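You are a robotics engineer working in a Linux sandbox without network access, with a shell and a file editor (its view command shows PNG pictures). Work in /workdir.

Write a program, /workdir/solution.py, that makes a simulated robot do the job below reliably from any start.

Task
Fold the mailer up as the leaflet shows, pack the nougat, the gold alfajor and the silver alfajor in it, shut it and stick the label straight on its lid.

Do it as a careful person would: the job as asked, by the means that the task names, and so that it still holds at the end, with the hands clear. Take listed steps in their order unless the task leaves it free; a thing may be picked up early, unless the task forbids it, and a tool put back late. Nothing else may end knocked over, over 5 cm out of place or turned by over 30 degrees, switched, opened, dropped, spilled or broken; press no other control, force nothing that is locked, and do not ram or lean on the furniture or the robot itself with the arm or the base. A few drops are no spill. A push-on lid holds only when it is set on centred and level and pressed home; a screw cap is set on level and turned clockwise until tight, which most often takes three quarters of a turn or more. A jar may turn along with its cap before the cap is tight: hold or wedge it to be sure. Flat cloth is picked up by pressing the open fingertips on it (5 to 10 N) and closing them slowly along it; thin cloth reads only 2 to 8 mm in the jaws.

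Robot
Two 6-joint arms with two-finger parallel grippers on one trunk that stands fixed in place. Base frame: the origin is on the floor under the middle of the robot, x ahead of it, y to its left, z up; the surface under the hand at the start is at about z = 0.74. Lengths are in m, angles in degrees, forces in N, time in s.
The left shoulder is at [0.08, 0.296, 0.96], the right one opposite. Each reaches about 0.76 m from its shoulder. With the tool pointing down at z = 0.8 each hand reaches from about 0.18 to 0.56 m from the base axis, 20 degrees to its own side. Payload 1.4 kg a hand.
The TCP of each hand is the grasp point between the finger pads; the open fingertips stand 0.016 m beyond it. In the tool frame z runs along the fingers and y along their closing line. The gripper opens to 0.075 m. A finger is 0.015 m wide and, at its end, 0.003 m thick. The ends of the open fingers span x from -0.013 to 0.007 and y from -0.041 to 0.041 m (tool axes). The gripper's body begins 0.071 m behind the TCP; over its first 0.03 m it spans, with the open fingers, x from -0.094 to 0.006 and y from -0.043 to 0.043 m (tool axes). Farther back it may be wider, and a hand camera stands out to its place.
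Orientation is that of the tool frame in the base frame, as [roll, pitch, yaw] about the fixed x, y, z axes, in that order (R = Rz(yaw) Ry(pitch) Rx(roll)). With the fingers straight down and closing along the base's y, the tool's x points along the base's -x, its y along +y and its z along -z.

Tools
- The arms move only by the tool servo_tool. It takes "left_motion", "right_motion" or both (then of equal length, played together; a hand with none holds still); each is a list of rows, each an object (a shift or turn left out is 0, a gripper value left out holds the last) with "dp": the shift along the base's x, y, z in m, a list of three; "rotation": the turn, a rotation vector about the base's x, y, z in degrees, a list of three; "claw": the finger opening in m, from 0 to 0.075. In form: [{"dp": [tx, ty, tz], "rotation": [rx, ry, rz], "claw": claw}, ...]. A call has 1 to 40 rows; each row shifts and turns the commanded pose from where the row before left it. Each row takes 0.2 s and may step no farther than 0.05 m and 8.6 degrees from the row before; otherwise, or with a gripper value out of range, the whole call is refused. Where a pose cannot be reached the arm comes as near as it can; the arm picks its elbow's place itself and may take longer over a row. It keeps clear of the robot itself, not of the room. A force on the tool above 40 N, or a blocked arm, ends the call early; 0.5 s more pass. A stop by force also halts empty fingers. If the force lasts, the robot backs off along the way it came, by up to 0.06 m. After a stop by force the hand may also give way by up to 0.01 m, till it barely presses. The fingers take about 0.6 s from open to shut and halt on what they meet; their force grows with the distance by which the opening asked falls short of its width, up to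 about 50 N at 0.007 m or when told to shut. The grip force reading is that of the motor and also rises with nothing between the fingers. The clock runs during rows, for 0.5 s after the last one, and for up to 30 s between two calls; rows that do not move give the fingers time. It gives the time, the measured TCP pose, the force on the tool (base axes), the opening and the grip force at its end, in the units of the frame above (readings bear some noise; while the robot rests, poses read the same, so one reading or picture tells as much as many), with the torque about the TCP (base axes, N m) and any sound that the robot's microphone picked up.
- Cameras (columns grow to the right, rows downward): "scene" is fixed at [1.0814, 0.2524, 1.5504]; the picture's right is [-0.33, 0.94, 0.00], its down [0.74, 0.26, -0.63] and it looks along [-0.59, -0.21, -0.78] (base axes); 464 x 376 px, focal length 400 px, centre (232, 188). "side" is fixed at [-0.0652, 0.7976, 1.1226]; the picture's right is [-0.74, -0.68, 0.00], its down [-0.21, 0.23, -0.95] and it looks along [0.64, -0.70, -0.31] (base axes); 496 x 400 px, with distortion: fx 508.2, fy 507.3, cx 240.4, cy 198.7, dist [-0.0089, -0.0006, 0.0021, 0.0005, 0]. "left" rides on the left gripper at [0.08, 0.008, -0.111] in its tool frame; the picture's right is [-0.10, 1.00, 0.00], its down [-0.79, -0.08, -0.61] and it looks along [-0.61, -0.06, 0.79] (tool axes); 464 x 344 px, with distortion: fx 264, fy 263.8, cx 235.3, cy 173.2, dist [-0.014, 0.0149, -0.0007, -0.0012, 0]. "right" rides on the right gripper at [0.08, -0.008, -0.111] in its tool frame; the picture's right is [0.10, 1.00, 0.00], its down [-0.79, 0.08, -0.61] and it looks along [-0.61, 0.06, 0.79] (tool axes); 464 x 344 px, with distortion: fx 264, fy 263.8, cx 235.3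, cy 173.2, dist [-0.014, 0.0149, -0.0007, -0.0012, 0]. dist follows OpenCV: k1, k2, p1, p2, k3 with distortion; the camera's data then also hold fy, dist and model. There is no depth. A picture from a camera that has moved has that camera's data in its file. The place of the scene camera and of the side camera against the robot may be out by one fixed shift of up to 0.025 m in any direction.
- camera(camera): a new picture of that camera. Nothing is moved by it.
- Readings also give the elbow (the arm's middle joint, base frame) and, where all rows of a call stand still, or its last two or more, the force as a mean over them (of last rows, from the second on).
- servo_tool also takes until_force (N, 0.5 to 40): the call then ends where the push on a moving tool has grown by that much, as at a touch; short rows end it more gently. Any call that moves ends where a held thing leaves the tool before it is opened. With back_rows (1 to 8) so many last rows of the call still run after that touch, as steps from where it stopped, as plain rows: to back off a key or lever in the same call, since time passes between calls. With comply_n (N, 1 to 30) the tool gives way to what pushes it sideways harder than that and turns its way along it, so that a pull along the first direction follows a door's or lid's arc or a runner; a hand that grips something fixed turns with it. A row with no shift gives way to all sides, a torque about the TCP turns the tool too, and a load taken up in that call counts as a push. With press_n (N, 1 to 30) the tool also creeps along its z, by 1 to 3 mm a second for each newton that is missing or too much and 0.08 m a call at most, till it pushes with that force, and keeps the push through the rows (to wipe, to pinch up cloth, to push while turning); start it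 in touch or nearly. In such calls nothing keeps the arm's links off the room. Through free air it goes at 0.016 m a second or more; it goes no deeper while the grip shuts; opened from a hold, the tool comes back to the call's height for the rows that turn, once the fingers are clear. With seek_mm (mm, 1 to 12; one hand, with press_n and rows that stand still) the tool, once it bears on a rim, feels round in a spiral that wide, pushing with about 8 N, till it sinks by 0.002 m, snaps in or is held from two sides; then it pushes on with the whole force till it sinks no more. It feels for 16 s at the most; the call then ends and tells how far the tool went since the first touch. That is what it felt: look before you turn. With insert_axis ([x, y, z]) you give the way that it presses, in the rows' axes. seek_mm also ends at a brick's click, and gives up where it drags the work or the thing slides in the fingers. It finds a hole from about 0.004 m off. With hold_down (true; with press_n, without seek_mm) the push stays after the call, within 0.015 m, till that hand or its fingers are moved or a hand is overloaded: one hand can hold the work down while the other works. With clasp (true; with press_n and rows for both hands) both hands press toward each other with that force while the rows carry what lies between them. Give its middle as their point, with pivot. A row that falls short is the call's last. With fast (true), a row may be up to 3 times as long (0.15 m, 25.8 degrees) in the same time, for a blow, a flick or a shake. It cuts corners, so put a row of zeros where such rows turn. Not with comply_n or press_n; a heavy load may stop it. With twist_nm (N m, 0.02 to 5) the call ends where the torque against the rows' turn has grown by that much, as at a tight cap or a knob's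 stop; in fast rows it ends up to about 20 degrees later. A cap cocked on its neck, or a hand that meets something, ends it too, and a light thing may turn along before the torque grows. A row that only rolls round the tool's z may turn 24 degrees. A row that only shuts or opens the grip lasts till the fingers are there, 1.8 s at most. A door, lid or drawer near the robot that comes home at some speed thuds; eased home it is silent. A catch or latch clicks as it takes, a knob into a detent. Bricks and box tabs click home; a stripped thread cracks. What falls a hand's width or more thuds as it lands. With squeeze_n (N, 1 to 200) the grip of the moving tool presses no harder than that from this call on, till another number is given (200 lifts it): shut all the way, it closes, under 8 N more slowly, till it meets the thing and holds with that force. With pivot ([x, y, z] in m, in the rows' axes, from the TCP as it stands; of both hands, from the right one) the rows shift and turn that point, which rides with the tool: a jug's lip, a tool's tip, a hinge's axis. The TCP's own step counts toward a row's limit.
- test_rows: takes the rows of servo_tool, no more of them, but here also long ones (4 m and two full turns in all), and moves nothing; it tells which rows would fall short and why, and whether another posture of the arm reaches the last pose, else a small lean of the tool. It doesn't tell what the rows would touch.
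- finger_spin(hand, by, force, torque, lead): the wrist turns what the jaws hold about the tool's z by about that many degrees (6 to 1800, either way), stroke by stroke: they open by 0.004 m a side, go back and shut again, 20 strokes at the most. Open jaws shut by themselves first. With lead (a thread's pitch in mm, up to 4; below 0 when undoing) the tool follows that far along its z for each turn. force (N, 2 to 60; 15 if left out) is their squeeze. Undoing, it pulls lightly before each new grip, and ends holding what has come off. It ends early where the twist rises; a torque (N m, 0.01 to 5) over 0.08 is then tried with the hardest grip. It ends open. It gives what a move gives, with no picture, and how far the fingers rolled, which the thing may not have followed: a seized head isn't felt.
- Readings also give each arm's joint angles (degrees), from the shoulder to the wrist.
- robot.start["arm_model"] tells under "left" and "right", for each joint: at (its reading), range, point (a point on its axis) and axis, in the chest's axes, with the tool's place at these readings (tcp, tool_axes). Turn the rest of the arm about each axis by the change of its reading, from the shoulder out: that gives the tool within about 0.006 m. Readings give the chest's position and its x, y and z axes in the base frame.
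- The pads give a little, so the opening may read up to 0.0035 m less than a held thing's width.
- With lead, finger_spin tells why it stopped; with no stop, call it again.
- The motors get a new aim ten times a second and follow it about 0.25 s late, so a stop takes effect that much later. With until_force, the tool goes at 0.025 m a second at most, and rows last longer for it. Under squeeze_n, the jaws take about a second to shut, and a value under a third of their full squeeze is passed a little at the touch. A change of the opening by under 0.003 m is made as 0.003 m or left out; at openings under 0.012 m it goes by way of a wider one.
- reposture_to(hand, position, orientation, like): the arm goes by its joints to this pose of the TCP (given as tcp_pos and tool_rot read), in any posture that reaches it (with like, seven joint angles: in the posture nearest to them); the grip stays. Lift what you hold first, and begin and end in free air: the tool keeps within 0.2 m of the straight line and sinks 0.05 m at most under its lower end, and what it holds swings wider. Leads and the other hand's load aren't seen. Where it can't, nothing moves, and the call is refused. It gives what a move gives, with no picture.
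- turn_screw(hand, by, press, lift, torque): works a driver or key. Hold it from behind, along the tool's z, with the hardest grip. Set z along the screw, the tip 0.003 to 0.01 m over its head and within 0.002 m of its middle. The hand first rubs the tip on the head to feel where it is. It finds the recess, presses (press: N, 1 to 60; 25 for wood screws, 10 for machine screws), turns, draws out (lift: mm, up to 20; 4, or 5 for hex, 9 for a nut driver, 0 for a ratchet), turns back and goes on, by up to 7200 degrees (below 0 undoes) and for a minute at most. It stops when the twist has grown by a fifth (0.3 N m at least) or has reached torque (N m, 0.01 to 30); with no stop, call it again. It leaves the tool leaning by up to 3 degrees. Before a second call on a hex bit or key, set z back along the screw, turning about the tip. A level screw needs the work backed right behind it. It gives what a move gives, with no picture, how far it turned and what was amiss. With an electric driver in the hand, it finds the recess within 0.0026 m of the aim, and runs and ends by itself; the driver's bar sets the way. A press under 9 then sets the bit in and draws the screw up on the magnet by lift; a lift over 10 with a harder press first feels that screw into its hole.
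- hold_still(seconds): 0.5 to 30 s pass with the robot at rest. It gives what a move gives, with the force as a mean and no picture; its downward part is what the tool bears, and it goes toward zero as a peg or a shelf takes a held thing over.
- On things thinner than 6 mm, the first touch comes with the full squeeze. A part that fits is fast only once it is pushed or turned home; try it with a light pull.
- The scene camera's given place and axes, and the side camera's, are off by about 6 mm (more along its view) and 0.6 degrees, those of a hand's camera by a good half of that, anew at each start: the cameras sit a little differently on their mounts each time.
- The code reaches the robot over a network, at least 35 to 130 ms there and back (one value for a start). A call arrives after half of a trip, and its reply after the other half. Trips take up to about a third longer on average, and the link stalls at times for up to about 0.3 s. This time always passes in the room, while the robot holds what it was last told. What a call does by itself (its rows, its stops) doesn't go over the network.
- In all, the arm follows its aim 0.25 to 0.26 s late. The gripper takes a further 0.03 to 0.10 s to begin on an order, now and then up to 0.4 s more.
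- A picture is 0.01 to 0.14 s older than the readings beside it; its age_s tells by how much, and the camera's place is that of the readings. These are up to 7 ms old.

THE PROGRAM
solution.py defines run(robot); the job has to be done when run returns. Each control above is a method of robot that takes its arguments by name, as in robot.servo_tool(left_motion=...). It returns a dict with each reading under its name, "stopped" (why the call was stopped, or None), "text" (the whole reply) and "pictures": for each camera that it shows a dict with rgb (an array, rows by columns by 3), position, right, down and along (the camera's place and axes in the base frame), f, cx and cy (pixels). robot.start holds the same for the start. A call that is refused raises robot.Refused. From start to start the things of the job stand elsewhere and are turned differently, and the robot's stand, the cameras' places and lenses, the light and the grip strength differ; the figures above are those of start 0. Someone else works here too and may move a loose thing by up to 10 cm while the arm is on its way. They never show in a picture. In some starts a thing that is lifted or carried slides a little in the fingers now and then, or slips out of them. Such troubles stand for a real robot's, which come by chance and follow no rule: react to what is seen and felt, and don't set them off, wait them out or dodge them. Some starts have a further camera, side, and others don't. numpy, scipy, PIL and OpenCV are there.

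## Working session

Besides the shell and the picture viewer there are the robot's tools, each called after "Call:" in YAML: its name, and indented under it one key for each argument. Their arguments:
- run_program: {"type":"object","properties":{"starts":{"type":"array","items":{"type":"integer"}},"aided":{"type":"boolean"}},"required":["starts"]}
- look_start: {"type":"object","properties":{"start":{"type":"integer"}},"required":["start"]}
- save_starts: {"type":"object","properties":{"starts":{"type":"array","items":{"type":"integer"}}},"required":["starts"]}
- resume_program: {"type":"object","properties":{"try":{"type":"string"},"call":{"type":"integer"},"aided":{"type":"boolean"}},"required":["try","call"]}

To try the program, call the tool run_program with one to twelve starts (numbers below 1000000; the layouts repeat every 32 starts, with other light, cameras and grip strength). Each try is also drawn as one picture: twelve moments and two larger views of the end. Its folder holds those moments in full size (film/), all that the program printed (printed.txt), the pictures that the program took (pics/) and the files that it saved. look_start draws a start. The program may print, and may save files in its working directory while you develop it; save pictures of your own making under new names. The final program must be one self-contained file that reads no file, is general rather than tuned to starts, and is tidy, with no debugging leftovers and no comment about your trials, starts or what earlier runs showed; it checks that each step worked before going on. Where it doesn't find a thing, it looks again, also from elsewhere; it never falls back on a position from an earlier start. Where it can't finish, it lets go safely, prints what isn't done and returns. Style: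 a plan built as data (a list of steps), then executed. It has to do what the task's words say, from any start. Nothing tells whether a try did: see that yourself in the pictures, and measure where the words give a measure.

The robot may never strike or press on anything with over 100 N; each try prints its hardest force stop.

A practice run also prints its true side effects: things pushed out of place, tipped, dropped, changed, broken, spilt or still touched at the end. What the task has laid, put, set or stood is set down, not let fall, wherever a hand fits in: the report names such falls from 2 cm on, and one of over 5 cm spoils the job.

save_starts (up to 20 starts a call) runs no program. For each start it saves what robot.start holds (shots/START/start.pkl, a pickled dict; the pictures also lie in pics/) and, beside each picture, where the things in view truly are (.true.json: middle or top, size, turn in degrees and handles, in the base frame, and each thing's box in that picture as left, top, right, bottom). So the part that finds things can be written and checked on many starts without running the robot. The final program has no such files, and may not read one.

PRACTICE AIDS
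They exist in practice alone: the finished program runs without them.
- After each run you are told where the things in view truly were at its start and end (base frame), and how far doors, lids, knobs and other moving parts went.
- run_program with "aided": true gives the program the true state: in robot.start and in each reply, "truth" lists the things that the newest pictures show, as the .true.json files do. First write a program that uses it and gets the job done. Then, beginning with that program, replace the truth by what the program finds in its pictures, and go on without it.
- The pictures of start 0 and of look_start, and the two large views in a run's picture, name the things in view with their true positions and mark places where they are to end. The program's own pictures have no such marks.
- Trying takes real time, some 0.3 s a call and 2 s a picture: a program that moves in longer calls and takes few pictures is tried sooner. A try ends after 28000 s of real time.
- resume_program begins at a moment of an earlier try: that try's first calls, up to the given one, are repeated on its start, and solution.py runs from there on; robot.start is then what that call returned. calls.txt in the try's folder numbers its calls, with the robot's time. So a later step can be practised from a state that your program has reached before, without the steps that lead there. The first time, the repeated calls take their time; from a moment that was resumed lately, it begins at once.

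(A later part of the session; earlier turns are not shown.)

```bash
cd /workdir; cat src/d_robot.py
```

```text
# ---------------------------------------------------------------- the robot

TIP = 0.016
FRICTION = np.radians([0.41, 0.32, 0.48, 1.0, 0.92, 0.93])
FRICTION_PER_LOAD = np.radians([0, 0.14, 0.13, 0.14, 0, 0])
SCATTER = np.radians([0.12, 0.2, 0.3, 0.3, 0.15, 0.15])
BACKLASH = np.radians([0.13, 0.10, 0.06, 0.17, 0.12, 0.14])
STIFFNESS = vec(80, 80, 80, 10, 10, 10)
ROW_TIME = 0.2


class Unfinished(Exception):
    """A step could not be done."""


class Slipped(Unfinished):
    """A thing has left the fingers; its stage can start over."""


class Stop:
    """A point of a hand's path: its pose, its jaw opening, the force that it exerts at a spot of the tool,
    and what its fingers may touch. The pose may be an array of candidates."""

    def __init__(self, tool, claw=None, force=(0, 0, 0), touch=(), spot=(0, 0, TIP)):
        self.tool, self.claw, self.force, self.touch, self.spot = tool, claw, np.asarray(force, float), touch, spot

    def load(self):
        return np.r_[self.force, self.spot]

    def but(self, shift=(0, 0, 0), **changes):
        other = copy.copy(self)
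        other.__dict__.update(changes)
        other.tool = pose(other.tool[..., :3, 3] + shift, other.tool[..., :3, :3])
        return other

    def carried(self, motion):
        return self.but(tool=motion @ self.tool)

    def back(self, distance):
        """Drawn back along the fingers, without force."""
        return self.but(self.tool[..., :3, 2] * -np.asarray(distance)[..., None], force=np.zeros(3))


class Hand:
    """One arm: what its motors read, where it was told to be, and where its tool truly is."""

    def __init__(self, name, start):
        self.name, self.side = name, SIDES[name]
        self.chain = Chain(start["arm_model"][name], np.array(start["chest position"]))
        self.offset = np.zeros(6)
        self.lean = np.zeros(6)
        self.habit = np.tile([1.0, 0.0], (6, 1))
        self.habit_doubt = np.tile(np.diag([0.15, math.radians(0.25)]) ** 2, (6, 1, 1))
        self.calibrated, self.carries, self.grip = False, None, None
        self.read(start)
        self.aim = self.reading.copy()
        self.goal = self.tool()
        self.claw, self.load, self.touch = self.opening, np.zeros(6), ()
        self.mount = self.nominal_mount = inv(self.reading) @ View(start["pictures"][name]).given

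    def read(self, reply):
        name = self.name
        turn = Rotation.from_euler("xyz", reply[name + "_tool_rot"], degrees=True).as_matrix()
        self.reading = pose(reply[name + "_tcp_pos"], turn)
        self.motor = self.chain.inverse(self.reading, np.radians(reply[name + "_joint angles"])[Chain.JOINTS], rounds=3)[0]
        self.opening, self.squeeze = float(reply[name + "_grip_width"]), float(reply[name + "_grip_force"])
        self.wrench = np.r_[reply[name + "_contact_force"], reply[name + "_torque"]]

    def joints(self):
        return self.motor + self.offset - BACKLASH * self.lean

    def tool(self):
        return self.chain.forward(self.joints())

    def limits(self, spare=0.0):
        low = self.chain.low + self.offset + 0.035
        low[2] = max(low[2], math.radians(21))
        return low + spare, self.chain.high + self.offset - 0.035 - spare

    def solve(self, target, seed=None, spare=0.0):
        """True joint angles for a pose, and by how much it is missed; spare keeps them off their limits."""
        limits = self.limits(spare)
        return self.chain.inverse(target, np.clip(self.chain.postures(target)[0], *limits) if seed is None else seed, limits)

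    def band(self, q):
        return FRICTION + FRICTION_PER_LOAD * np.abs(self.chain.load(q))

    def lead(self, q, lean):
        """How far a command has to be ahead of the motors to keep them going that way."""
        return self.habit[:, 0] * self.band(q) * lean + self.habit[:, 1]

    def asked(self):
        return self.chain.inverse(self.aim, self.motor)[0]

    def learn(self, moved):
        """Adapts the friction's size and bias to how far the joints trail after a move through free air."""
        miss = self.asked() - self.motor - self.lead(self.motor, self.lean)
        for j, band in enumerate(self.band(self.motor)):
            if moved[j] and abs(miss[j]) < 0.02:
                slope = vec(band * self.lean[j], 1)
                spread = self.habit_doubt[j] @ slope
                gain = spread / (slope @ spread + SCATTER[j] ** 2)
                self.habit[j] += gain * miss[j]
                self.habit_doubt[j] -= 0.9 * np.outer(gain, spread)

    def held(self):
        """The stop at which the hand was last told to stay."""
        return Stop(self.goal, self.claw, self.load[:3], self.touch, self.load[3:])

    def command(self, q, lean, load):
        """The pose to ask for, so that the joints rest at q when they come from the side of lean and exert the load."""
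        jac, tool = self.chain.jacobian(q)
        torques = jac.T @ np.r_[load[:3], np.cross(tool[:3, :3] @ load[3:], load[:3])]
        wanted = q - self.offset + BACKLASH * lean + self.lead(q, lean) + torques / STIFFNESS
        return self.chain.forward(np.clip(wanted, self.chain.low + 0.006, self.chain.high - 0.006))

    def push(self):
        """The force that the tool exerts, as far as the joints' lag shows it while they move."""
        torque = STIFFNESS * (self.asked() - self.motor - self.lead(self.motor, self.lean))
        weight = 1 / (STIFFNESS * SCATTER)
        return np.linalg.lstsq(self.chain.jacobian(self.motor)[0][:3].T * weight[:, None], torque * weight, rcond=None)[0]


def between(a, b, share):
    return nudge(a, gap(a, b) * share)


class Rig:
    """Moves the hands along paths of true tool poses and takes pictures whose poses are corrected."""

    def __init__(self, robot):
        self.robot = robot
        self.hands = {name: Hand(name, robot.start) for name in SIDES}
        self.left, self.right = self.hands["left"], self.hands["right"]
        self.fixed = [name for name in ("scene", "side") if name in robot.start["pictures"]]
        self.fixed_pose = {}
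        self.card_green = {}
        self.reply, self.clicks = robot.start, 0

    def take(self, reply):
        self.reply = reply
        self.clicks += sum(line.count("click") for line in reply["text"].split("\n") if line.startswith("heard"))
        for hand in self.hands.values():
            hand.read(reply)
        return reply

    def play(self, commands, claws=None, **options):
        """Sends commanded poses, one a row, as many for each hand. Tells whether all rows ran."""
        rows = {hand: [] for hand in commands}
        last = {hand: hand.aim for hand in commands}
        for k in range(len(next(iter(commands.values())))):
            steps = {hand: gap(last[hand], poses[k]) for hand, poses in commands.items()}
            parts = int(max(max(np.linalg.norm(d[:3]) / 0.048, np.linalg.norm(d[3:]) / 0.145) for d in steps.values())) + 1
            for hand, d in steps.items():
                for _ in range(parts):
                    row = {"dp": (d[:3] / parts).tolist(), "rotation": np.degrees(d[3:] / parts).tolist()}
                    if claws and hand in claws:
                        hand.claw = row["claw"] = float(np.clip(claws[hand][k], 0, 0.075))
                    rows[hand].append(row)
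                last[hand] = commands[hand][k]
        count = len(next(iter(rows.values())))
        for first in range(0, count, 40):
            motions = {hand.name + "_motion": part[first:first + 40] for hand, part in rows.items()}
            reply = self.take(self.robot.servo_tool(**motions, **options))
            if reply["stopped"] or "out of reach" in reply["text"]:
                trace("cut short", reply["stopped"], [line for line in reply["text"].split("\n") if "reach" in line])  #dev
                self.recover(commands)
                return False
        for hand in commands:
            hand.aim = last[hand]
        return True

    def anchor(self, hand):
        """Commands the pose where the hand is, so that its aim is known again."""
        hand.aim, hand.goal, hand.load = hand.reading.copy(), hand.tool(), np.zeros(6)
        turn = Rotation.from_matrix(hand.aim[:3, :3]).as_euler("xyz", degrees=True)
        try:
            self.take(self.robot.reposture_to(hand=hand.name, position=hand.aim[:3, 3].tolist(), orientation=turn.tolist()))
        except self.robot.Refused:
            trace("anchor refused")  #dev
            pass

    def recover(self, moved):
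        """A call that ends early resets the aims of both hands. A hand that was only bearing down takes up its load again."""
        for hand in self.hands.values():
            held = hand.held()
            self.anchor(hand)
            if hand not in moved and held.force.any():
                self.move({hand: held}, 0.05, jaws=False)

    def follow(self, tracks, rest=1, jaws=True, **options):
        """Runs tracks of rows (true joint angles, opening, load), leading each joint by its friction."""
        commands, claws = {}, {}
        for hand, track in tracks.items():
            track = track + track[-1:] * rest
            lean, before, commands[hand] = hand.lean.copy(), hand.joints(), []
            for q, _, load in track:
                moving = np.abs(q - before) > 0.002
                lean = np.where(moving, np.sign(q - before), lean)
                before = np.where(moving, q, before)
                commands[hand].append(hand.command(q, lean, load))
            claws[hand] = [claw for _, claw, _ in track]
            hand.lean, hand.goal, hand.load = lean, hand.chain.forward(track[-1][0]), track[-1][2]
        return self.play(commands, claws if jaws else None, **options)

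    def move(self, paths, speed=0.12, free=False, **options):
        """Takes each hand through its stops: on straight lines, or by its joints where free."""
        paths = {hand: path if isinstance(path, list) else [path] for hand, path in paths.items()}
        legs = max(len(path) for path in paths.values())
        tracks = {hand: [] for hand in paths}
        at = {}
        for hand in paths:
            begin = hand.held() if hand.load[:3].any() else Stop(hand.tool(), hand.claw)
            at[hand] = (begin, hand.solve(begin.tool, hand.joints())[0])
        for leg in range(legs):
            ends, count = {}, 1
            for hand, path in paths.items():
                (begin, q), end = at[hand], path[min(leg, len(path) - 1)]
                q_end, miss = hand.solve(end.tool, None if free else q)
                if miss > 0.002:  #dev
                    trace("miss", hand.name, round(miss, 4), np.degrees(q_end).round())  #dev
                ends[hand] = (end.but(claw=begin.claw if end.claw is None else end.claw), q_end)
                way = gap(begin.tool, end.tool)
                way = max(np.linalg.norm(way[:3]), 0.2 * np.linalg.norm(way[3:]), 0.2 * np.abs(q_end - q).max())
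                count = max(count, math.ceil(way / (speed * ROW_TIME)), math.ceil(np.linalg.norm(end.force - begin.force) / 4))
            shares = np.arange(1, count + 1) / count
            if leg == legs - 1 and speed > 0.05:
                shares = np.r_[shares[:-1], 1 - 0.45 / count, 1 - 0.12 / count, 1]
            for hand in paths:
                (begin, q), (end, q_end) = at[hand], ends[hand]
                for share in shares:
                    q = at[hand][1] + (q_end - at[hand][1]) * share if free else hand.solve(between(begin.tool, end.tool, share), q)[0]
                    tracks[hand].append((q, begin.claw + (end.claw - begin.claw) * share, begin.load() + (end.load() - begin.load()) * share))
                at[hand] = (end, q)
        for hand, path in paths.items():
            hand.touch = path[-1].touch
        done = self.follow(tracks, **options)
        if done and free:
            for hand, track in tracks.items():
                hand.learn(np.abs(track[-1][0] - track[-6:][0][0]) > 0.03)
        return done

    def insist(self, paths, speed, **options):
        """A move that is taken up again if it was cut short."""
        return self.move(paths, speed, **options) or self.move(paths, speed, **options)

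    def grip(self, hand, opening, **options):
        """Moves the jaws alone."""
        self.play({hand: [hand.aim] * 3}, {hand: [opening] * 3}, **options)

    def wait(self, seconds):
        self.take(self.robot.hold_still(seconds=seconds))

    def settle(self, hands, within=0.001, tries=3):
        """Corrects what friction has left between the hands and their goals."""
        for _ in range(tries):
            off = [h for h in hands if np.linalg.norm(gap(h.tool(), h.goal)[:3]) > within]
            if not off:
                return
            commands = {}
            for hand in off:
                error = hand.solve(hand.goal, hand.joints())[0] - hand.joints()
                wrong = np.abs(error) > 0.0015
                turning = wrong & (error * hand.lean <= 0)
                hand.lean = np.where(turning, np.sign(error), hand.lean)
                lead, needed = hand.asked() - hand.motor, hand.lead(hand.motor, hand.lean)
                lead = np.where(turning, needed + 2 * BACKLASH * hand.lean, np.where(wrong, (lead + needed) / 2, lead))
                wanted = np.clip(hand.motor + lead + error * wrong, hand.chain.low + 0.006, hand.chain.high - 0.006)
                commands[hand] = [hand.chain.forward(wanted)] * 2
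            self.play(commands)

    def view(self, name, picture=None):
        """A picture from a camera, with its best known pose and the robot marked as hiding what it covers."""
        view = View(picture or self.robot.camera(camera=name)["pictures"][name])
        own = self.hands.get(name)
        if own:
            view.motor, view.lean = own.motor.copy(), own.lean.copy()
            points, axes, tool = own.chain.frames(own.joints())
            camera = tool @ own.mount
            jac = np.vstack([np.cross(axes, camera[:3, 3] - points).T, axes.T])
            doubt = np.radians([0.12, 0.12, 0.15, 0.2, 0.2, 0.25] if own.calibrated else [1.5, 1.5, 1.5, 2, 2, 4])
            floor = [0.0005] * 3 + [0.001] * 3 if own.calibrated else [0.004] * 3 + [0.005] * 3
            view.expect(camera, jac @ np.diag(doubt ** 2) @ jac.T + np.diag(floor) ** 2)
        elif name in self.fixed_pose:
            view.expect(*self.fixed_pose[name])
        for hand in self.hands.values():
            points, _, tool = hand.chain.frames(hand.joints())
            exact = hand.calibrated and (own or name in self.fixed_pose)
            margin = 0.003 if exact and hand is own else 0.006 if exact or hand is own else 0.015
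            for piece in gripper_pieces(hand.opening)[:-3 if hand is own else None]:
                view.hide(apply(tool, piece), margin)
            if hand is not own:
                for a, b in ((1, 2), (2, 3), (3, 5), (4, 5)):
                    view.hide(np.array([points[a], points[b], points[b] + 1e-3]), 0.045)
        if name not in self.card_green and card_colour(view) is not None:
            self.card_green[name] = card_colour(view)
        view.judge_by(self.card_green.get(name, CARD_GREEN))
        view.name = name
        return view
```

```bash
cd /workdir; cat src/f_plan.py
```

```text
# ---------------------------------------------------------------- keeping clear

def gripper_balls():
    """Balls that fill the shut gripper: centres in the tool frame, radii, and the side of the finger (or 0)."""
    balls = []
    heights, backs, fronts, thicknesses = np.array(FINGER_SECTIONS)[::-1].T
    for z in (0.0145, 0.009, 0.002, -0.007, -0.018, -0.031, -0.046, -0.066):
        back, front, radius = (np.interp(z, heights, part) for part in (backs, fronts, thicknesses / 2))
        for x in np.linspace(back + radius, front - radius, 2 if z > -0.01 else 3 if z > -0.05 else 4):
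            balls += [(x, s * radius, z, radius, s) for s in (1, -1)]
    balls += [(x, y, -0.085, 0.016, 0) for x in (-0.083, -0.045, -0.007) for y in (-0.029, 0.029)]
    balls += [(-0.044, 0, -0.12, 0.035, 0), (-0.044, 0, -0.166, 0.04, 0), (0.015, 0, -0.128, 0.016, 0), (0.055, 0, -0.128, 0.016, 0)]
    balls += [(0.095, y, -0.119, 0.022, 0) for y in (-0.008, 0.008)]
    balls = np.array(balls)
    return balls[:, :3], balls[:, 3], balls[:, 4]


BALL_CENTRE, BALL_RADIUS, BALL_SIDE = gripper_balls()
ARM_BALLS = np.array([(0, 0, 0, 1), (0, 0, 1, 0), (0, 0.25, 0.75, 0), (0, 0.5, 0.5, 0), (0, 0.75, 0.25, 0), (0, 1, 0, 0)])
RADII = np.r_[BALL_RADIUS, 0.04, 0.045, 0.04, 0.04, 0.045, 0.055]
ON_FINGER = np.r_[BALL_SIDE != 0, np.zeros(len(ARM_BALLS), bool)]
ON_TIP = ON_FINGER & (np.resize(BALL_CENTRE[:, 2], len(RADII)) > -0.035)
ROOM = np.r_[np.clip(0.2 * (np.linalg.norm(BALL_CENTRE - EZ * TIP, axis=1) - 0.007), 0, 0.016), [0.02] * len(ARM_BALLS)]
COARSE = (RADII > 0.009) | (np.arange(len(RADII)) % 6 < 2)
TRUNK = (pose((0, 0, 0.9)), vec(0.06, 0.06, 0.5))
PEDESTAL = (pose((0, 0, 0.5)), vec(0.146, 0.45, 0.35))


def panel_boxes():
    """Boxes that fill the panels of the flat blank: name, panel number, pose and half sizes."""
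    boxes = []
    for i, name in enumerate(NAMES):
        low, high = OUTLINES[i].min(0), OUTLINES[i].max(0)
        if name.endswith("wing"):
            side = np.sign(low[1])
            low[0], high[0] = 0.168, 0.218
            boxes.append((name + " root", i, pose((0.1645, side * 0.1, 0), rot(EZ, side * 50)), vec(0.03, 0.02, CARD / 2)))
        boxes.append((name, i, pose((low + high) / 2), (high - low + EZ * CARD) / 2))
    return boxes


PANEL_BOXES = panel_boxes()


def solids_of(mailer):
    """The panels that stand off the table, as boxes by name: pose and half sizes."""
    poses = mailer.poses()
    return {name: (poses[i] @ place, halves) for name, i, place, halves in PANEL_BOXES
            if poses[i, 2, 2] < 0.999 or poses[i, 2, 3] > TABLE + 0.01}


def posed_balls(hand, tools, claw):
    """Centres of an arm's balls for an array of poses, and how far its joints go into their last degrees."""
    q, bones = hand.chain.postures(tools)
    centres = (BALL_CENTRE + np.outer(BALL_SIDE, EY) * np.asarray(claw)[..., None, None] / 2) @ np.swapaxes(tools[..., :3, :3], -1, -2) + tools[..., None, :3, 3]
    low, high = hand.limits(0.15)
    return np.concatenate([centres, ARM_BALLS @ bones], -2), np.maximum(np.maximum(low - q, q - high), 0) / 0.13


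def distances(points, solids):
    """How far each point is outside each of these boxes."""
    frames, halves = (np.array(part) for part in zip(*solids.values()))
    axes = frames[:, :3, :3].transpose(1, 2, 0).reshape(3, -1).astype(np.float32)
    origins = np.einsum("bji,bj->ib", frames[:, :3, :3], frames[:, :3, 3]).astype(np.float32)
    beyond = np.abs((points.astype(np.float32) @ axes).reshape(*points.shape[:-1], 3, -1) - origins) - halves.T.astype(np.float32)
    return np.sqrt((np.maximum(beyond, 0) ** 2).sum(-2)) + np.minimum(beyond.max(-2), 0)


def crowding(centres, solids, touch, extra=0.0, radii=RADII):
    """For each ball, how much of the room it should have is taken: 0 for none, 1 where it runs into something."""
    room = ROOM + extra
    taken = (room - (centres[..., 2] - radii - TABLE)) / (room + 0.008) * ~(ON_FINGER & ("table" in touch))
    allowed = ON_FINGER[:, None] & np.array([name in touch for name in solids])
    wanted = np.where(allowed, 0, np.asarray(room)[..., None] + 0.004)
    share = (wanted - distances(centres, solids) + radii[:, None]) / (wanted + np.where(allowed, 0.006, 0.001))
    return np.maximum(np.maximum(taken, (share * ~(ON_TIP[:, None] & ("all" in touch))).max(-1)), 0)


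def widened(centres, tools, claw):
    """The balls with the jaws wide open, as the robot takes them when it keeps clear of itself."""
    sides = np.r_[BALL_SIDE, np.zeros(len(ARM_BALLS))][:, None]
    return centres + sides * (tools[..., :3, 1] * (0.0375 - np.asarray(claw)[..., None] / 2))[..., None, :]


def cramping(wide):
    """The same against the robot's pedestal."""
    beyond = np.abs(wide[..., :len(BALL_SIDE), :] - PEDESTAL[0][:3, 3]) - PEDESTAL[1]
    distance = np.linalg.norm(np.maximum(beyond, 0), axis=-1) + np.minimum(beyond.max(-1), 0) - BALL_RADIUS
    return np.maximum((0.04 - distance + np.where(BALL_SIDE == 0, 0.008, 0.02)) / 0.025, 0).max(-1, keepdims=True)


def jostling(one, other, extra=0.0):
    """The same between the two arms."""
    one, other = one[..., COARSE, :], other[..., COARSE, :]
    squared = (one ** 2).sum(-1)[..., None] + (other ** 2).sum(-1)[..., None, :] - 2 * one @ np.swapaxes(other, -1, -2)
    distance = np.sqrt(np.maximum(squared, 0)) - RADII[COARSE] - RADII[COARSE, None]
    return np.maximum((0.03 + extra - distance.min(-1)) / (0.03 + extra), 0)


class Moment:
    """A moment of a planned action: its phase, the mailer's shape, and the stops of the hands that move."""

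    def __init__(self, phase, mailer, stops):
        self.phase, self.mailer, self.stops = phase, mailer, stops


def judge(script, solids, still):
    """The cost of a list of moments, and its worst tightness: beyond 1 it cannot be run. Still are hands that stay put."""
    cost, worst, placed = 0, 0, {}
    wide = {hand: posed_balls(hand, hand.tool(), 0.075)[0] for hand in still}
    for moment in script:
        around, parts = {**solids, **solids_of(moment.mailer)}, []
        for hand, stop in moment.stops.items():
            centres, strain = posed_balls(hand, stop.tool, stop.claw)
            placed[hand] = (centres, stop.touch)
            wide[hand] = widened(centres, stop.tool, stop.claw)
            parts += [strain, cramping(wide[hand])]
        parts += [crowding(centres, around, touch) for centres, touch in placed.values()]
        if len(wide) == 2:
            parts.append(jostling(*wide.values()))
        for part in parts:
            cost = cost + part.max(-1) ** 2 + 0.1 * (part ** 2).sum(-1)
            worst = np.maximum(worst, part.max(-1))
        if judge.verbose and max(p.max() for p in parts) > judge.verbose:  #dev
            trace("  key", moment.phase, [h.name for h in moment.stops], [(round(float(p.max()), 2), int(p.argmax())) for p in parts], culprits(placed, around))  #dev
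    return cost, worst


judge.verbose = False  #dev
RANDOM = np.random.default_rng(1)


def choose(rate, ranges, rounds=6, count=160):
    """The parameters within their ranges that rate best. A range is (low, high) or (low, liked, high)."""
    low, high = (np.array([r[k] for r in ranges.values()], float) for k in (0, -1))
    liked = np.array([r[1] if len(r) == 3 else np.nan for r in ranges.values()])
    trial = RANDOM.uniform(low, high, (2 * count, len(low)))
    for _ in range(rounds):
        cost, worst = rate(dict(zip(ranges, trial.T)))
        cost = cost + np.nansum(((trial - liked) / (high - low + 1e-9)) ** 2, 1)
        order = np.argsort(cost)[:count // 8]
        elite, best = trial[order], (float(cost[order[0]]), float(worst[order[0]]), dict(zip(ranges, trial[order[0]])))
        parents = elite[RANDOM.integers(len(elite), size=(3, count))]
        fresh = (parents[0] + elite[0]) / 2 + 0.6 * (parents[1] - parents[2]) + RANDOM.normal(0, 0.025, parents[0].shape) * (high - low)
        trial = np.vstack([elite[:4], np.clip(fresh, low, high)])
    return best


def route(hand, stop, other, solids):
    """Stops that take a hand to this one by its joints, round everything; None if there is no such way."""
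    begin, end = hand.joints(), hand.solve(stop.tool)[0]
    claw = max(hand.opening, stop.claw or 0)
    still = posed_balls(other, other.tool(), 0.075)[0]
    radii = RADII + (hand.carries.halves[0] if hand.carries else 0) * (np.arange(len(RADII)) < 4)
    shares = np.linspace(0, 1, 25)
    blend = np.array([np.interp(shares, (0, 0.33, 0.67, 1), row) for row in np.eye(4)]).T
    extra = 0.015 * np.minimum(np.minimum(shares, 1 - shares) * 5, 1)[:, None]

    def corners(p):
        bulge = np.stack(list(p.values()), -1).reshape(-1, 2, 6)
        return np.linspace(begin, end, 4) + np.pad(bulge, ((0, 0), (1, 1), (0, 0)))

    def tightness(q):
        tools = hand.chain.tools(q)
        centres, strain = posed_balls(hand, tools, claw)
        wide = widened(centres, tools, claw)
        taken = np.maximum(crowding(centres, solids, (), extra, radii).max(-1), jostling(wide, still, 2 * extra).max(-1))
        return np.maximum(taken, np.maximum(strain.max(-1), cramping(wide)[..., 0]) * 0.8)

    def rate(p):
        q = corners(p)
        taken = tightness(blend @ q)
        taken = taken - np.maximum(np.maximum(direct[0] * (1 - shares * 8), direct[-1] * (shares * 8 - 7)) - 0.3, 0)
        return (np.maximum(taken, 0) ** 3).sum(1) + 0.15 * np.linalg.norm(np.diff(q, axis=1), axis=2).sum(1), taken[:, 1:-1].max(1)

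    direct = tightness(begin + (end - begin) * shares[:, None])
    if direct.max() < 0.25:
        return [stop]
    for span in (0.3, 0.7):
        cost, worst, p = choose(rate, {k: (-span, 0, span) for k in range(12)}, 6, 48)
        if worst < 0.8:
            return [stop.but(tool=tool) for tool in hand.chain.tools(corners(p)[0, 1:3])] + [stop]
    trace("no route", hand.name, worst, direct.round(1))  #dev
    return None
```

```bash
cd /workdir; cat src/g_job.py
```

```text
# ---------------------------------------------------------------- the job's state

class Thing:
    """A loose thing that is to be packed, or the label."""

    def __init__(self, name, frame):
        self.name, self.frame, self.halves = name, frame, LOOKS[name].halves
        self.round = self.halves[0] == self.halves[1]

    def fits(self, opening):
        """Whether jaws that are this far open may be holding it."""
        return 0.0001 < opening < 0.0012 if self.name == "label" else abs(opening - 2 * self.halves[1]) < 0.007


def lying(x, y, yaw):
    """The frame of the mailer on the table."""
    return pose(np.stack(np.broadcast_arrays(x, y, TABLE + CARD / 2), -1), rot(EZ, yaw))


class Job:
    """What is known of the mailer and the things round it, and the moves that every step needs."""

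    SURE = 0.33

    def __init__(self, rig):
        self.rig, self.mailer, self.label, self.corner = rig, None, None, None
        self.fixtures = {"trunk": TRUNK}
        self.things, self.packed, self.kept, self.rounds = {}, {}, [], []

    def other(self, hand):
        return self.rig.left if hand is self.rig.right else self.rig.right

    def solids(self, ignored=()):
        """What stands on the table or lies in the box, as boxes by name."""
        solids = {**self.fixtures, **{name: (thing.frame, thing.halves) for name, thing in self.things.items()},
                  **{name: (self.mailer.frame @ thing.frame, thing.halves) for name, thing in self.packed.items()}}
        return {name: solid for name, solid in solids.items() if name not in ignored}

    def inside(self, points):
        """How far points are from the table's near edge and its left end."""
        return np.minimum(points[..., 0] - self.corner[0], self.corner[1] - points[..., 1])

    def park(self):
        """Parks the hands that keep hold of nothing, and returns them."""
        free = [hand for hand in self.rig.hands.values() if hand not in self.kept]
        self.travel({hand: parked(hand) for hand in free if np.linalg.norm(gap(hand.goal, parked(hand).tool)) > 0.01})
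        return free

    def views(self):
        return [self.rig.view(name) for name in self.rig.fixed[:1] + list(SIDES)]

    def seek(self, name, views, middle=TABLE_MIDDLE, halves=(0.33, 0.54)):
        """Takes the place of the label or a thing from these views. Tells whether they show it."""
        look, known = LOOKS[name], {**self.solids((name,)), **solids_of(self.mailer)}
        views = [copy.deepcopy(view) for view in views]
        for view in views:
            view.hide_solids(solid for other, solid in known.items() if other not in ("trunk", "leaflet") and not other.startswith(name))
        score, top = spot(views, look, pose((*middle[:2], TABLE + look.top)), halves)
        show_find(self, name, score, top)  #dev
        if score > self.SURE and name == "label":
            self.label, self.fixtures["label feeder"] = top, (top @ pose((0.041, 0, -look.top / 2)), vec(0.06, 0.06, look.top / 2))
        elif score > self.SURE:
            self.things[name] = Thing(name, top @ pose(-EZ * look.top / 2))
        return score > self.SURE

    def find(self, name):
        """Looks for the label or a thing where it last was, and failing that all over the table."""
        last = self.label if name == "label" else self.things[name].frame
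        if not (self.seek(name, self.views(), last[:3, 3], (0.13, 0.13)) or self.seek(name, survey(self.rig, self.park()))):
            raise Unfinished(f"the {name} is not to be seen")

    def rest(self, thing, place):
        """The frame, in that of the mailer, in which a thing comes to lie when it is let down at a place in the box."""
        under = [other.frame[2, 3] + other.halves[2] for other in self.packed.values()
                 if distances(vec(*place[:2, 3], other.frame[2, 3]), {other: (other.frame, other.halves)})[0] < thing.halves[1] - 0.01]
        return pose((*place[:2, 3], max(under + [CARD / 2]) + thing.halves[2]), rot(EZ, yaw_of(place)))

    def let_go(self, hand):
        """Takes the thing that a hand carried to lie below that hand, in the box or on the table."""
        thing, place = hand.carries, hand.tool() @ hand.grip
        within, hand.carries = inv(self.mailer.frame) @ place, None
        if thing.name == "label":
            return
        if (np.abs(within[:2, 3]) < (HALF_DEPTH, HALF_WIDTH)).all():
            self.packed[thing.name] = Thing(thing.name, self.rest(thing, within))
        else:
            self.things[thing.name] = Thing(thing.name, pose((*place[:2, 3], TABLE + thing.halves[2]), rot(EZ, yaw_of(place))))

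    def check_grip(self, hand):
        """Raises Slipped, with the hand lifted clear, if it has lost what it carried."""
        if hand.carries is None or hand.carries.fits(hand.opening):
            return
        name = hand.carries.name
        self.let_go(hand)
        self.rig.move({hand: Stop(hand.goal, 0.02).but(EZ * max(TABLE + 0.13 - hand.goal[2, 3], 0))}, 0.08, squeeze_n=200)
        if name in self.things:
            self.find(name)
        raise Slipped(f"the {name} slips from the fingers")

    def follow(self, motion):
        """Takes the mailer to have slid over the table with a hand."""
        frame = motion @ self.mailer.frame
        self.mailer = Mailer(lying(*frame[:2, 3], yaw_of(frame)), self.mailer.angles)

    def look(self, unsure=None, shift=0.006, turn=2.0, reach=16):
        """Brings the mailer's place and creases up to date; unsure gives creases and the angles that they may have."""
        views = self.views()

        def fitted(mailer, *doubts):
            slack = {name: 2.5 for name in NAMES[1:] if abs(mailer[name]) > 1}
            for name, angles in (unsure or {}).items():
                expected, slack[name] = mailer[name], 8
                mailer = min((mailer.folded({name: angle}) for angle in [expected, *angles]),
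                             key=lambda shape: mismatch(views, shape) + 3e-6 * abs(shape[name] - expected))
            return Fit([copy.copy(view) for view in views], mailer, *doubts[:2], slack).run(doubts[2])

        fit = fitted(self.mailer, shift, turn, reach)
        if fit.share() < 0.45:
            trace("  relocating", fit.agreement)  #dev
            fit = max(fit, fitted(relocated(views, self.mailer), 0.012, 4, 24), key=Fit.share)
        self.mailer = fit.mailer
        report(self, fit)  #dev
        return fit

    def travel(self, stops):
        """Takes the hands to these stops through free air, one after the other."""
        waiting = list(stops)
        for _ in range(4):
            around = {**self.solids(), **solids_of(self.mailer)}
            for hand in waiting[:]:
                way = route(hand, stops[hand], self.other(hand), around)
                if way and self.rig.move({hand: way}, 0.25, free=True, jaws=hand.carries is None):
                    waiting.remove(hand)
                self.check_grip(hand)
            if not waiting:
                return
            aside = self.other(waiting[0])
            way = aside not in self.kept and route(aside, parked(aside), waiting[0], around)
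            if way:
                self.rig.move({aside: way}, 0.25, free=True, jaws=aside.carries is None)
                waiting += [aside] if aside in stops and aside not in waiting else []
        raise Unfinished("no free way for the hands")

    def play(self, script, phases, speed, **options):
        """Runs the moments of these phases."""
        moments = [moment for moment in script if moment.phase in phases.split()]
        if phases in STEPWISE and len(moments) > 1:  #dev
            return all([self.play([moment], phases, speed, **options) for moment in moments])  #dev
        paths = {hand: [] for moment in moments for hand in moment.stops}
        for moment in moments:
            for hand, path in paths.items():
                path.append(moment.stops.get(hand, path[-1] if path else hand.held()))
        done = self.rig.move(paths, speed, **options)
        show_move(self, phases, paths)  #dev
        return done

    def plan(self, action):
        """The best way of doing an action: its tightness, its parameters and its hands."""
        plans = []
        for way in action.ways(self):
            plans.append((*choose(lambda p: judge(action.script(self, p, *way), self.solids(action.ignores), self.kept), action.ranges(self, *way)), way))
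            if plans[-1][1] < 0.65:
                break
        cost, worst, p, way = min(plans, key=lambda plan: plan[0])
        show_plan(self, action, plans, cost, worst, p, way)  #dev
        return worst, p, way

    def approach(self, action):
        """Plans an action, takes the hands to its start and looks again, until the plan still holds. Returns its script and its way."""
        for _ in range(4):
            worst, p, way = self.plan(action)
            if worst > 1.4:
                worst, p, way = self.plan(action)
            if worst > 1.4:
                raise Unfinished("the hands cannot get at it")
            starts = action.script(self, p, *way)[0].stops
            idle = [hand for hand in self.rig.hands.values() if hand not in starts and hand not in self.kept]
            self.travel({**{hand: parked(hand) for hand in idle if np.linalg.norm(gap(hand.goal, parked(hand).tool)) > 0.01}, **starts})
            action.look(self)
            script = action.script(self, p, *way)
            if all(np.linalg.norm(gap(hand.goal, stop.tool) * (1, 1, 1, 0.1, 0.1, 0.1)) < 0.028 for hand, stop in script[0].stops.items()):
                return script, way
        raise Unfinished("things do not stay where they were seen")


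class Action:
    """A step of the plan. It is performed until it is done, in one of its ways and with parameters chosen from its ranges."""

    tries, ignores = 3, ()

    def ways(self, job):
        return [()]

    def look(self, job):
        job.look()

    def perform(self, job):
        script, way = job.approach(self)
        self.run(job, script, *way)


class Calibrate(Action):
    """Finds the flat blank and uses it as the measure for both arms and all cameras."""

    tries, glanced = 4, False

    def done(self, job):
        return bool(job.rounds) and np.linalg.norm(gap(job.rounds[-1][0], job.mailer.frame)[:3]) < 0.045

    def perform(self, job):
        rig, hands = job.rig, list(job.rig.hands.values())
        if job.mailer is None:
            views, self.glanced = survey(rig, hands) if self.glanced else job.views(), True
            frame = find_blank(views, TABLE + CARD / 2)
            if frame is None:
                return
            job.mailer = Fit(views, Mailer(frame), 0.03, 5).run().mailer
        seen, blank = [], job.mailer
        for hand in hands:
            rig.move({job.other(hand): parked(job.other(hand))}, 0.25, free=True)
            seen.append(sightings(rig, hand, blank))
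        rig.move({hand: parked(hand) for hand in hands}, 0.25, free=True)
        rounds = job.rounds[-1:] + [(blank.frame, seen[0] + seen[1])]
        found, frame, misfit = solve_offsets(rig, rounds) if min(map(len, seen)) >= 3 else (None, None, np.inf)
        if misfit > 3:
            job.mailer, job.rounds = None, []
            return
        for hand, (offset, change) in found.items():
            hand.offset, hand.mount, hand.calibrated = offset, hand.mount @ change, True
        job.mailer, job.rounds, rig.fixed_pose = Mailer(lying(*frame[:2, 3], yaw_of(frame))), rounds, {}
        view = rig.view(rig.fixed[0])
        fit = Fit([view], job.mailer).run()
        trace(view.name, fit.agreement)  #dev
        rig.fixed_pose[view.name] = (view.pose, fit.covariance[-6:, -6:] * 0.3 + np.diag([0.0002] * 6) ** 2)
        tie_truth(job)  #dev


class Survey(Action):
    """Finds the label on its feeder, the things to pack, the leaflet and the table's edges."""

    def done(self, job):
        return job.label is not None and len(job.things) == 3

    def perform(self, job):
        views = survey(job.rig, job.park())
        for name in LOOKS:
            job.seek(name, views)
        for view in views:
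            view.hide_solids(solid for name, solid in job.fixtures.items() if name == "label feeder")
        job.corner, leaflet = find_bounds(views)
        trace("bounds", job.corner, leaflet)  #dev
        job.fixtures["leaflet"] = (pose((*leaflet, TABLE), rot(EY, 27)) @ pose((0.05, -0.21, 0.15)), vec(0.05, 0.21, 0.15))
```

```bash
cd /workdir; sed -n 1,260p src/h_fold.py
```

```text
# ---------------------------------------------------------------- holding the mailer

NO_FORCE = np.zeros(3)
TILT = 10.0


def tool_at(point, axes, spot):
    """The pose that puts a spot of the tool at a point."""
    return pose(point - turned(axes, spot), axes)


def section(height):
    """The corners of the shut fingers' cross section at that height over their tips."""
    heights, *sizes = np.array(FINGER_SECTIONS)[::-1].T
    back, front, thick = (np.interp(TIP - height, heights, size) for size in sizes)
    return np.array(box_corners((back, front), (-thick, thick), (TIP - height,)))


def foremost(axes, direction, corners=section(0)):
    """The spot of the shut fingertips that stands out most in a direction."""
    reach = turned(np.swapaxes(axes, -1, -2), direction) @ corners.T
    weight = np.exp((reach - reach.max(-1, keepdims=True)) / 0.0005)
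    return weight @ corners / weight.sum(-1, keepdims=True)


def on_panel(mailer, panel, u, v, w=0.0):
    return apply(mailer.poses()[INDEX[panel]], np.stack(np.broadcast_arrays(u, v, w), -1))


def scaled(amount, direction):
    return np.asarray(amount)[..., None] * direction


def stop_of(script, phase, hand):
    return next(moment.stops[hand] for moment in reversed(script) if moment.phase == phase and hand in moment.stops)


class Press:
    """Holds a flat panel down with the shut fingertips."""

    def __init__(self, panel, us, vs):
        self.panel, self.us, self.vs = panel, us, vs

    def ranges(self, hand):
        return {"hold u": self.us, "hold v": self.vs, "hold heading": (-140, 140), "hold pitch": (-10, 10, 50), "hold roll": (-35, 0, 35)}

    def script(self, job, p, hand):
        """Where the hand starts, and the moments up to the hold."""
        mailer = job.mailer
        axes = facing(yaw_of(mailer.frame) + p["hold heading"], p["hold pitch"], p["hold roll"])
        point = on_panel(mailer, self.panel, p["hold u"], p["hold v"], CARD / 2)
        down = Stop(tool_at(point, axes, foremost(axes, -EZ)), 0.0, -10 * EZ)
        return down.but(EZ * 0.04, force=NO_FORCE), [Moment("hold", mailer, {hand: down})]

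    def take(self, job, script, hand):
        down = stop_of(script, "hold", hand)
        job.rig.move({hand: down.but(EZ * 0.006, force=NO_FORCE)}, 0.08)
        job.rig.move({hand: [down.but(force=NO_FORCE), down]}, 0.03)

    def leave(self, job, script, hand):
        down = stop_of(script, "hold", hand).but(force=NO_FORCE)
        job.rig.move({hand: [down, down.but(EZ * 0.01), down.but(EZ * 0.04)]}, 0.08)


def bumping(job, outline, places, room):
    """The cost of sliding an outline of the mailer straight to each of these places (x, y, yaw), past the things on the table."""
    now = vec(*job.mailer.frame[:2, 3], yaw_of(job.mailer.frame))
    frames = lying(*np.moveaxis(now + np.multiply.outer((0, 0.3, 0.6, 1), places - now), -1, 0))
    clear = distances(outline @ np.swapaxes(frames[..., :3, :3], -1, -2) + frames[..., None, :3, 3], job.solids(job.packed)).min(-2)
    return ((np.maximum(np.minimum(clear[0], room) - clear[1:], 0) / 0.005) ** 2).sum((0, 2))


class Slide(Action):
    """Drags the blank under the open fingertips to where both hands can fold it. The fingertips slip, so it follows only in part."""

    tries, PRESS, FOLLOWS = 7, 6.0, vec(0.6, 0.6, 1, 1, 1, 0.42)
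    PLACES = np.array(list(itertools.product(np.arange(0.35, 0.445, 0.01), np.arange(0.04, 0.235, 0.015), range(-12, 13, 4))))
    strokes = 0

    def costs(self, job, places):
        x, y, yaw = places.T
        corners = np.stack([apply(lying(*place), OUTLINES[0]) for place in places])
        handy = ((x - 0.385) / 0.025) ** 2 + (np.maximum(0.165 - y + 0.002 * yaw, 0) / 0.04) ** 2 + (np.maximum(y - 0.19, 0) / 0.03) ** 2 + (yaw / 8) ** 2
        return handy + (np.maximum(0.022 - job.inside(corners).min(1), 0) / 0.006) ** 2 + bumping(job, EDGE_POINT[::6], places, 0.02)

    def done(self, job):
        costs = self.costs(job, np.vstack([(*job.mailer.frame[:2, 3], yaw_of(job.mailer.frame)), self.PLACES]))
        self.goal = lying(*self.PLACES[costs[1:].argmin()])
        trace("slide", costs[0].round(1), costs[1:].min().round(1), self.PLACES[costs[1:].argmin()])  #dev
        return costs[0] < costs.min() + 0.5 + 0.1 * self.strokes ** 2

    def ways(self, job):
        return [(hand,) for hand in hands_for(job, None)]

    def ranges(self, job, hand):
        return {"heading": (-130, 130), "pitch": (0, 10, 45), "u": (-0.01, 0.02, 0.035)}

    def script(self, job, p, hand):
        mailer = job.mailer
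        stroke = gap(mailer.frame, self.goal) / self.FOLLOWS
        stroke = np.r_[stroke[:3] * min(1, 0.16 / max(np.linalg.norm(stroke[:3]), 0.01)), np.clip(stroke[3:], -0.8, 0.8)]
        moved, slip = Mailer(nudge(mailer.frame, stroke * self.FOLLOWS), mailer.angles), (stroke * (1 - self.FOLLOWS))[:3]
        axes, point, spot = facing(yaw_of(mailer.frame) + p["heading"], p["pitch"]), on_panel(mailer, "base", p["u"], 0, CARD / 2) - slip / 2, vec(0.007, 0, TIP)
        down = Stop(tool_at(point, axes, spot), 0.07, -self.PRESS * EZ, spot=spot)
        pulling = down.but(force=self.PRESS * (0.45 * stroke[:3] / max(np.linalg.norm(stroke[:3]), 0.02) - EZ))
        light, there = down.but(force=NO_FORCE), pulling.but(tool=tool_at(point + stroke[:3], rot_exp(stroke[3:]) @ axes, spot))
        before = [("start", light.but(EZ * 0.04)), ("down", light.but(EZ * 0.005)), ("press", light), ("press", down), ("drag", pulling)]
        after = [("drag", there), ("up", there.but(force=NO_FORCE)), ("up", there.but(EZ * 0.07, force=NO_FORCE))]
        return [Moment(phase, shape, {hand: stop}) for shape, stops in ((mailer, before), (moved, after)) for phase, stop in stops]

    def run(self, job, script, hand):
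        job.play(script, "down", 0.08)
        job.play(script, "press", 0.03)
        job.play(script, "drag", 0.03)
        job.play(script, "up", 0.08)
        job.mailer, self.strokes = script[-1].mailer, self.strokes + 1
        job.look(shift=0.025, turn=6, reach=40)


# ---------------------------------------------------------------- folding

FULL_FOLD = 141.0
DWELL = 7.0


def set_after(peak):
    """The angle that a crease keeps after it was held at the peak."""
    return 0.63 * (peak - 10)


def outward(panel):
    return np.array(PANELS[panel][2] + (0,), float)


def hands_for(job, name):
    """The named hand, or both with the nearer one first."""
    hands = job.rig.hands
    return [hands[name]] if name else sorted(hands.values(), key=lambda hand: -hand.side * job.mailer.frame[1, 3])


def crease_heading(panel, flip):
    """The heading along a crease of the flat blank, with the panel on the hand's left (flip 1) or right."""
    out = outward(panel)
    return wrap(math.degrees(math.atan2(out[1], out[0])) - 90 * flip)


def flips(job, hand, panel):
    """The flips that the hand's wrist can turn to, the easier one first."""
    turn = {flip: abs(wrap(yaw_of(job.mailer.frame) + crease_heading(panel, flip) - bearing(hand, job.mailer.frame[:3, 3]))) for flip in (1, -1)}
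    return sorted((flip for flip in turn if turn[flip] < 130), key=turn.get)


def length_of(panel):
    """How far a panel reaches from its crease, without its tabs."""
    return (OUTLINES[INDEX[panel]] - CREASE_POINT[INDEX[panel]]).dot(outward(panel)).max() - 0.004 * panel.endswith("inner")


class Pry(Action):
    """Raises a panel off the table with one hand: a fingertip presses at the crease,
    the other finger's pad grips the panel's edge, and the hand rolls over. Part of the bend stays."""

    SQUEEZE, PRESS, tries = 7.0, 12.0, 8

    def __init__(self, panel, hand, along, rolls, enough):
        self.panel, self.hand, self.along, self.rolls, self.enough = panel, hand, along, rolls, enough
        self.slips = 0

    def done(self, job):
        return job.mailer[self.panel] > self.enough

    def ways(self, job):
        return [(hand, flip, roll) for roll in self.rolls for hand in hands_for(job, self.hand) for flip in flips(job, hand, self.panel)]

    def ranges(self, job, *way):
        return {"side": (-1, 1), "along": self.along, "pitch": (-12, 2, 14), "end pitch": (-25, 2, 40)}

    def script(self, job, p, hand, flip, roll):
        mailer, out, i = job.mailer, outward(self.panel), INDEX[self.panel]
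        frame, begin = mailer.frame[:3, :3], max(mailer[self.panel], 0)
        reach = length_of(self.panel) * math.cos(math.radians(begin))
        opening = min(0.075, reach + 0.009)
        spare = float(np.clip(opening - reach, 0.0045, 0.007))
        tilt = math.degrees(CARD / opening) + (1.2, 2.0, 0.6)[self.slips % 3] if begin < 5 else 0.0
        along = p["along"] * (np.sign(p["side"]) if self.panel == "front" else 1)
        pivot = apply(mailer.frame, CREASE_POINT[i] + scaled(along, np.abs(np.cross(out, EZ))) + out * (reach + spare - opening) + EZ * CARD / 2)

        def stop(angle, claw):
            pitch = p["pitch"] + (p["end pitch"] - p["pitch"]) * max(0.0, angle - 12) / (roll - 12)
            axes = frame @ rot(CREASE_AXIS[i], angle - tilt) @ facing(crease_heading(self.panel, flip), pitch)
            tip = np.stack(np.broadcast_arrays(np.clip(pitch * 0.002, -0.007, 0.007), -flip * claw / 2, TIP), -1)
            return Stop(tool_at(pivot, axes, tip), claw, -self.PRESS * EZ, ("all", "table"), tip)

        down, left = stop(0, opening), mailer.folded({self.panel: set_after(begin + roll)})
        off = stop(roll, opening).but(force=NO_FORCE)
        wide = stop(0, min(0.075, opening + 0.014 * (begin > 12))).but(force=NO_FORCE)
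        return [Moment("start", mailer, {hand: wide.but(EZ * 0.045, touch=(self.panel,))}), Moment("near", mailer, {hand: wide.but(EZ * 0.007)}),
                Moment("press", mailer, {hand: down.but(force=NO_FORCE)}), Moment("press", mailer, {hand: down}),
                *(Moment("roll", mailer.folded({self.panel: begin + angle}), {hand: stop(angle, opening - spare - 0.002)}) for angle in np.linspace(0, roll, 6)[1:]),
                Moment("leave", left, {hand: off}), Moment("leave", left, {hand: off.but(EZ * 0.012)}),
                Moment("leave", left, {hand: stop(roll / 2, opening).but(EZ * 0.05, force=NO_FORCE)})]

    def run(self, job, script, hand, flip, roll):
        rig = job.rig
        opening = stop_of(script, "press", hand).claw
        empty = opening - 0.021
        job.play(script, "near", 0.08)
        rig.settle([hand], 0.001, 2)
        job.play(script, "press", 0.03)
        rig.grip(hand, empty, squeeze_n=self.SQUEEZE)
        trace("  opening", hand.opening, opening)  #dev
        self.slips += 1
        steep = job.mailer[self.panel] > 18
        if steep or hand.opening > empty + 0.003:
            job.play(script, "roll", 0.08, jaws=False)
            if steep or hand.opening > empty + 0.003:
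                rig.wait(4.0)
                job.mailer, self.slips = script[-1].mailer, self.slips - 1
            trace("  opening", hand.opening)  #dev
            rig.grip(hand, opening, squeeze_n=200)
            job.play(script, "leave", 0.1)
        else:
            rig.move({hand: [hand.held().but(force=NO_FORCE), script[0].stops[hand]]}, 0.08, squeeze_n=200)
        job.look({self.panel: range(0, 66, 8)}, shift=0.01)


def pinching(shape, panel, u, v, aim, flip):
    """The tool's pose with the fingers on either face of a panel. Their tips are at (u, v) of the blank, and they point along aim in it."""
    axes = rot(EZ, aim) @ np.array([flip * EY, flip * EZ, EX]).T
    return shape.poses()[INDEX[panel]] @ tool_at(np.stack(np.broadcast_arrays(u, v, 0.0), -1), axes, EZ * TIP)


def shapes_between(one, other, step=22.0):
    count = max(1, math.ceil(np.abs(other.angles - one.angles).sum() / step))
    return [Mailer(one.frame, one.angles + (other.angles - one.angles) * k / count) for k in range(1, count + 1)]


class Carry(Action):
    """Pinches a raised panel and carries it round until the creases have the angles of the peak, then eases it back.
    The other hand holds the mailer, or else this one presses it down."""

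    MARGIN, tries = 0.009, 3

    def __init__(self, panel, hand, spot, aims, lags, peak, enough, holds=None, keep=False):
        self.panel, self.hand, self.spot, self.aims, self.lags, self.keep = panel, hand, spot, aims, lags, keep
        self.peak, self.holds, self.enough, self.crease = peak, holds, enough, next(iter(peak))

    def done(self, job):
        return job.mailer[self.crease] > self.enough

    def ways(self, job):
        return [(hand, flip, lag) for lag in self.lags for hand in hands_for(job, self.hand) for flip in (1, -1)]

    def ranges(self, job, hand, flip, lag):
        return {"u": self.spot[0], "v": self.spot[1], "aim": self.aims, **(self.holds.ranges(job.other(hand)) if self.holds else {})}

    def rest(self, mailer):
        return mailer.folded({name: max(set_after(angle), mailer[name]) for name, angle in self.peak.items()})
```

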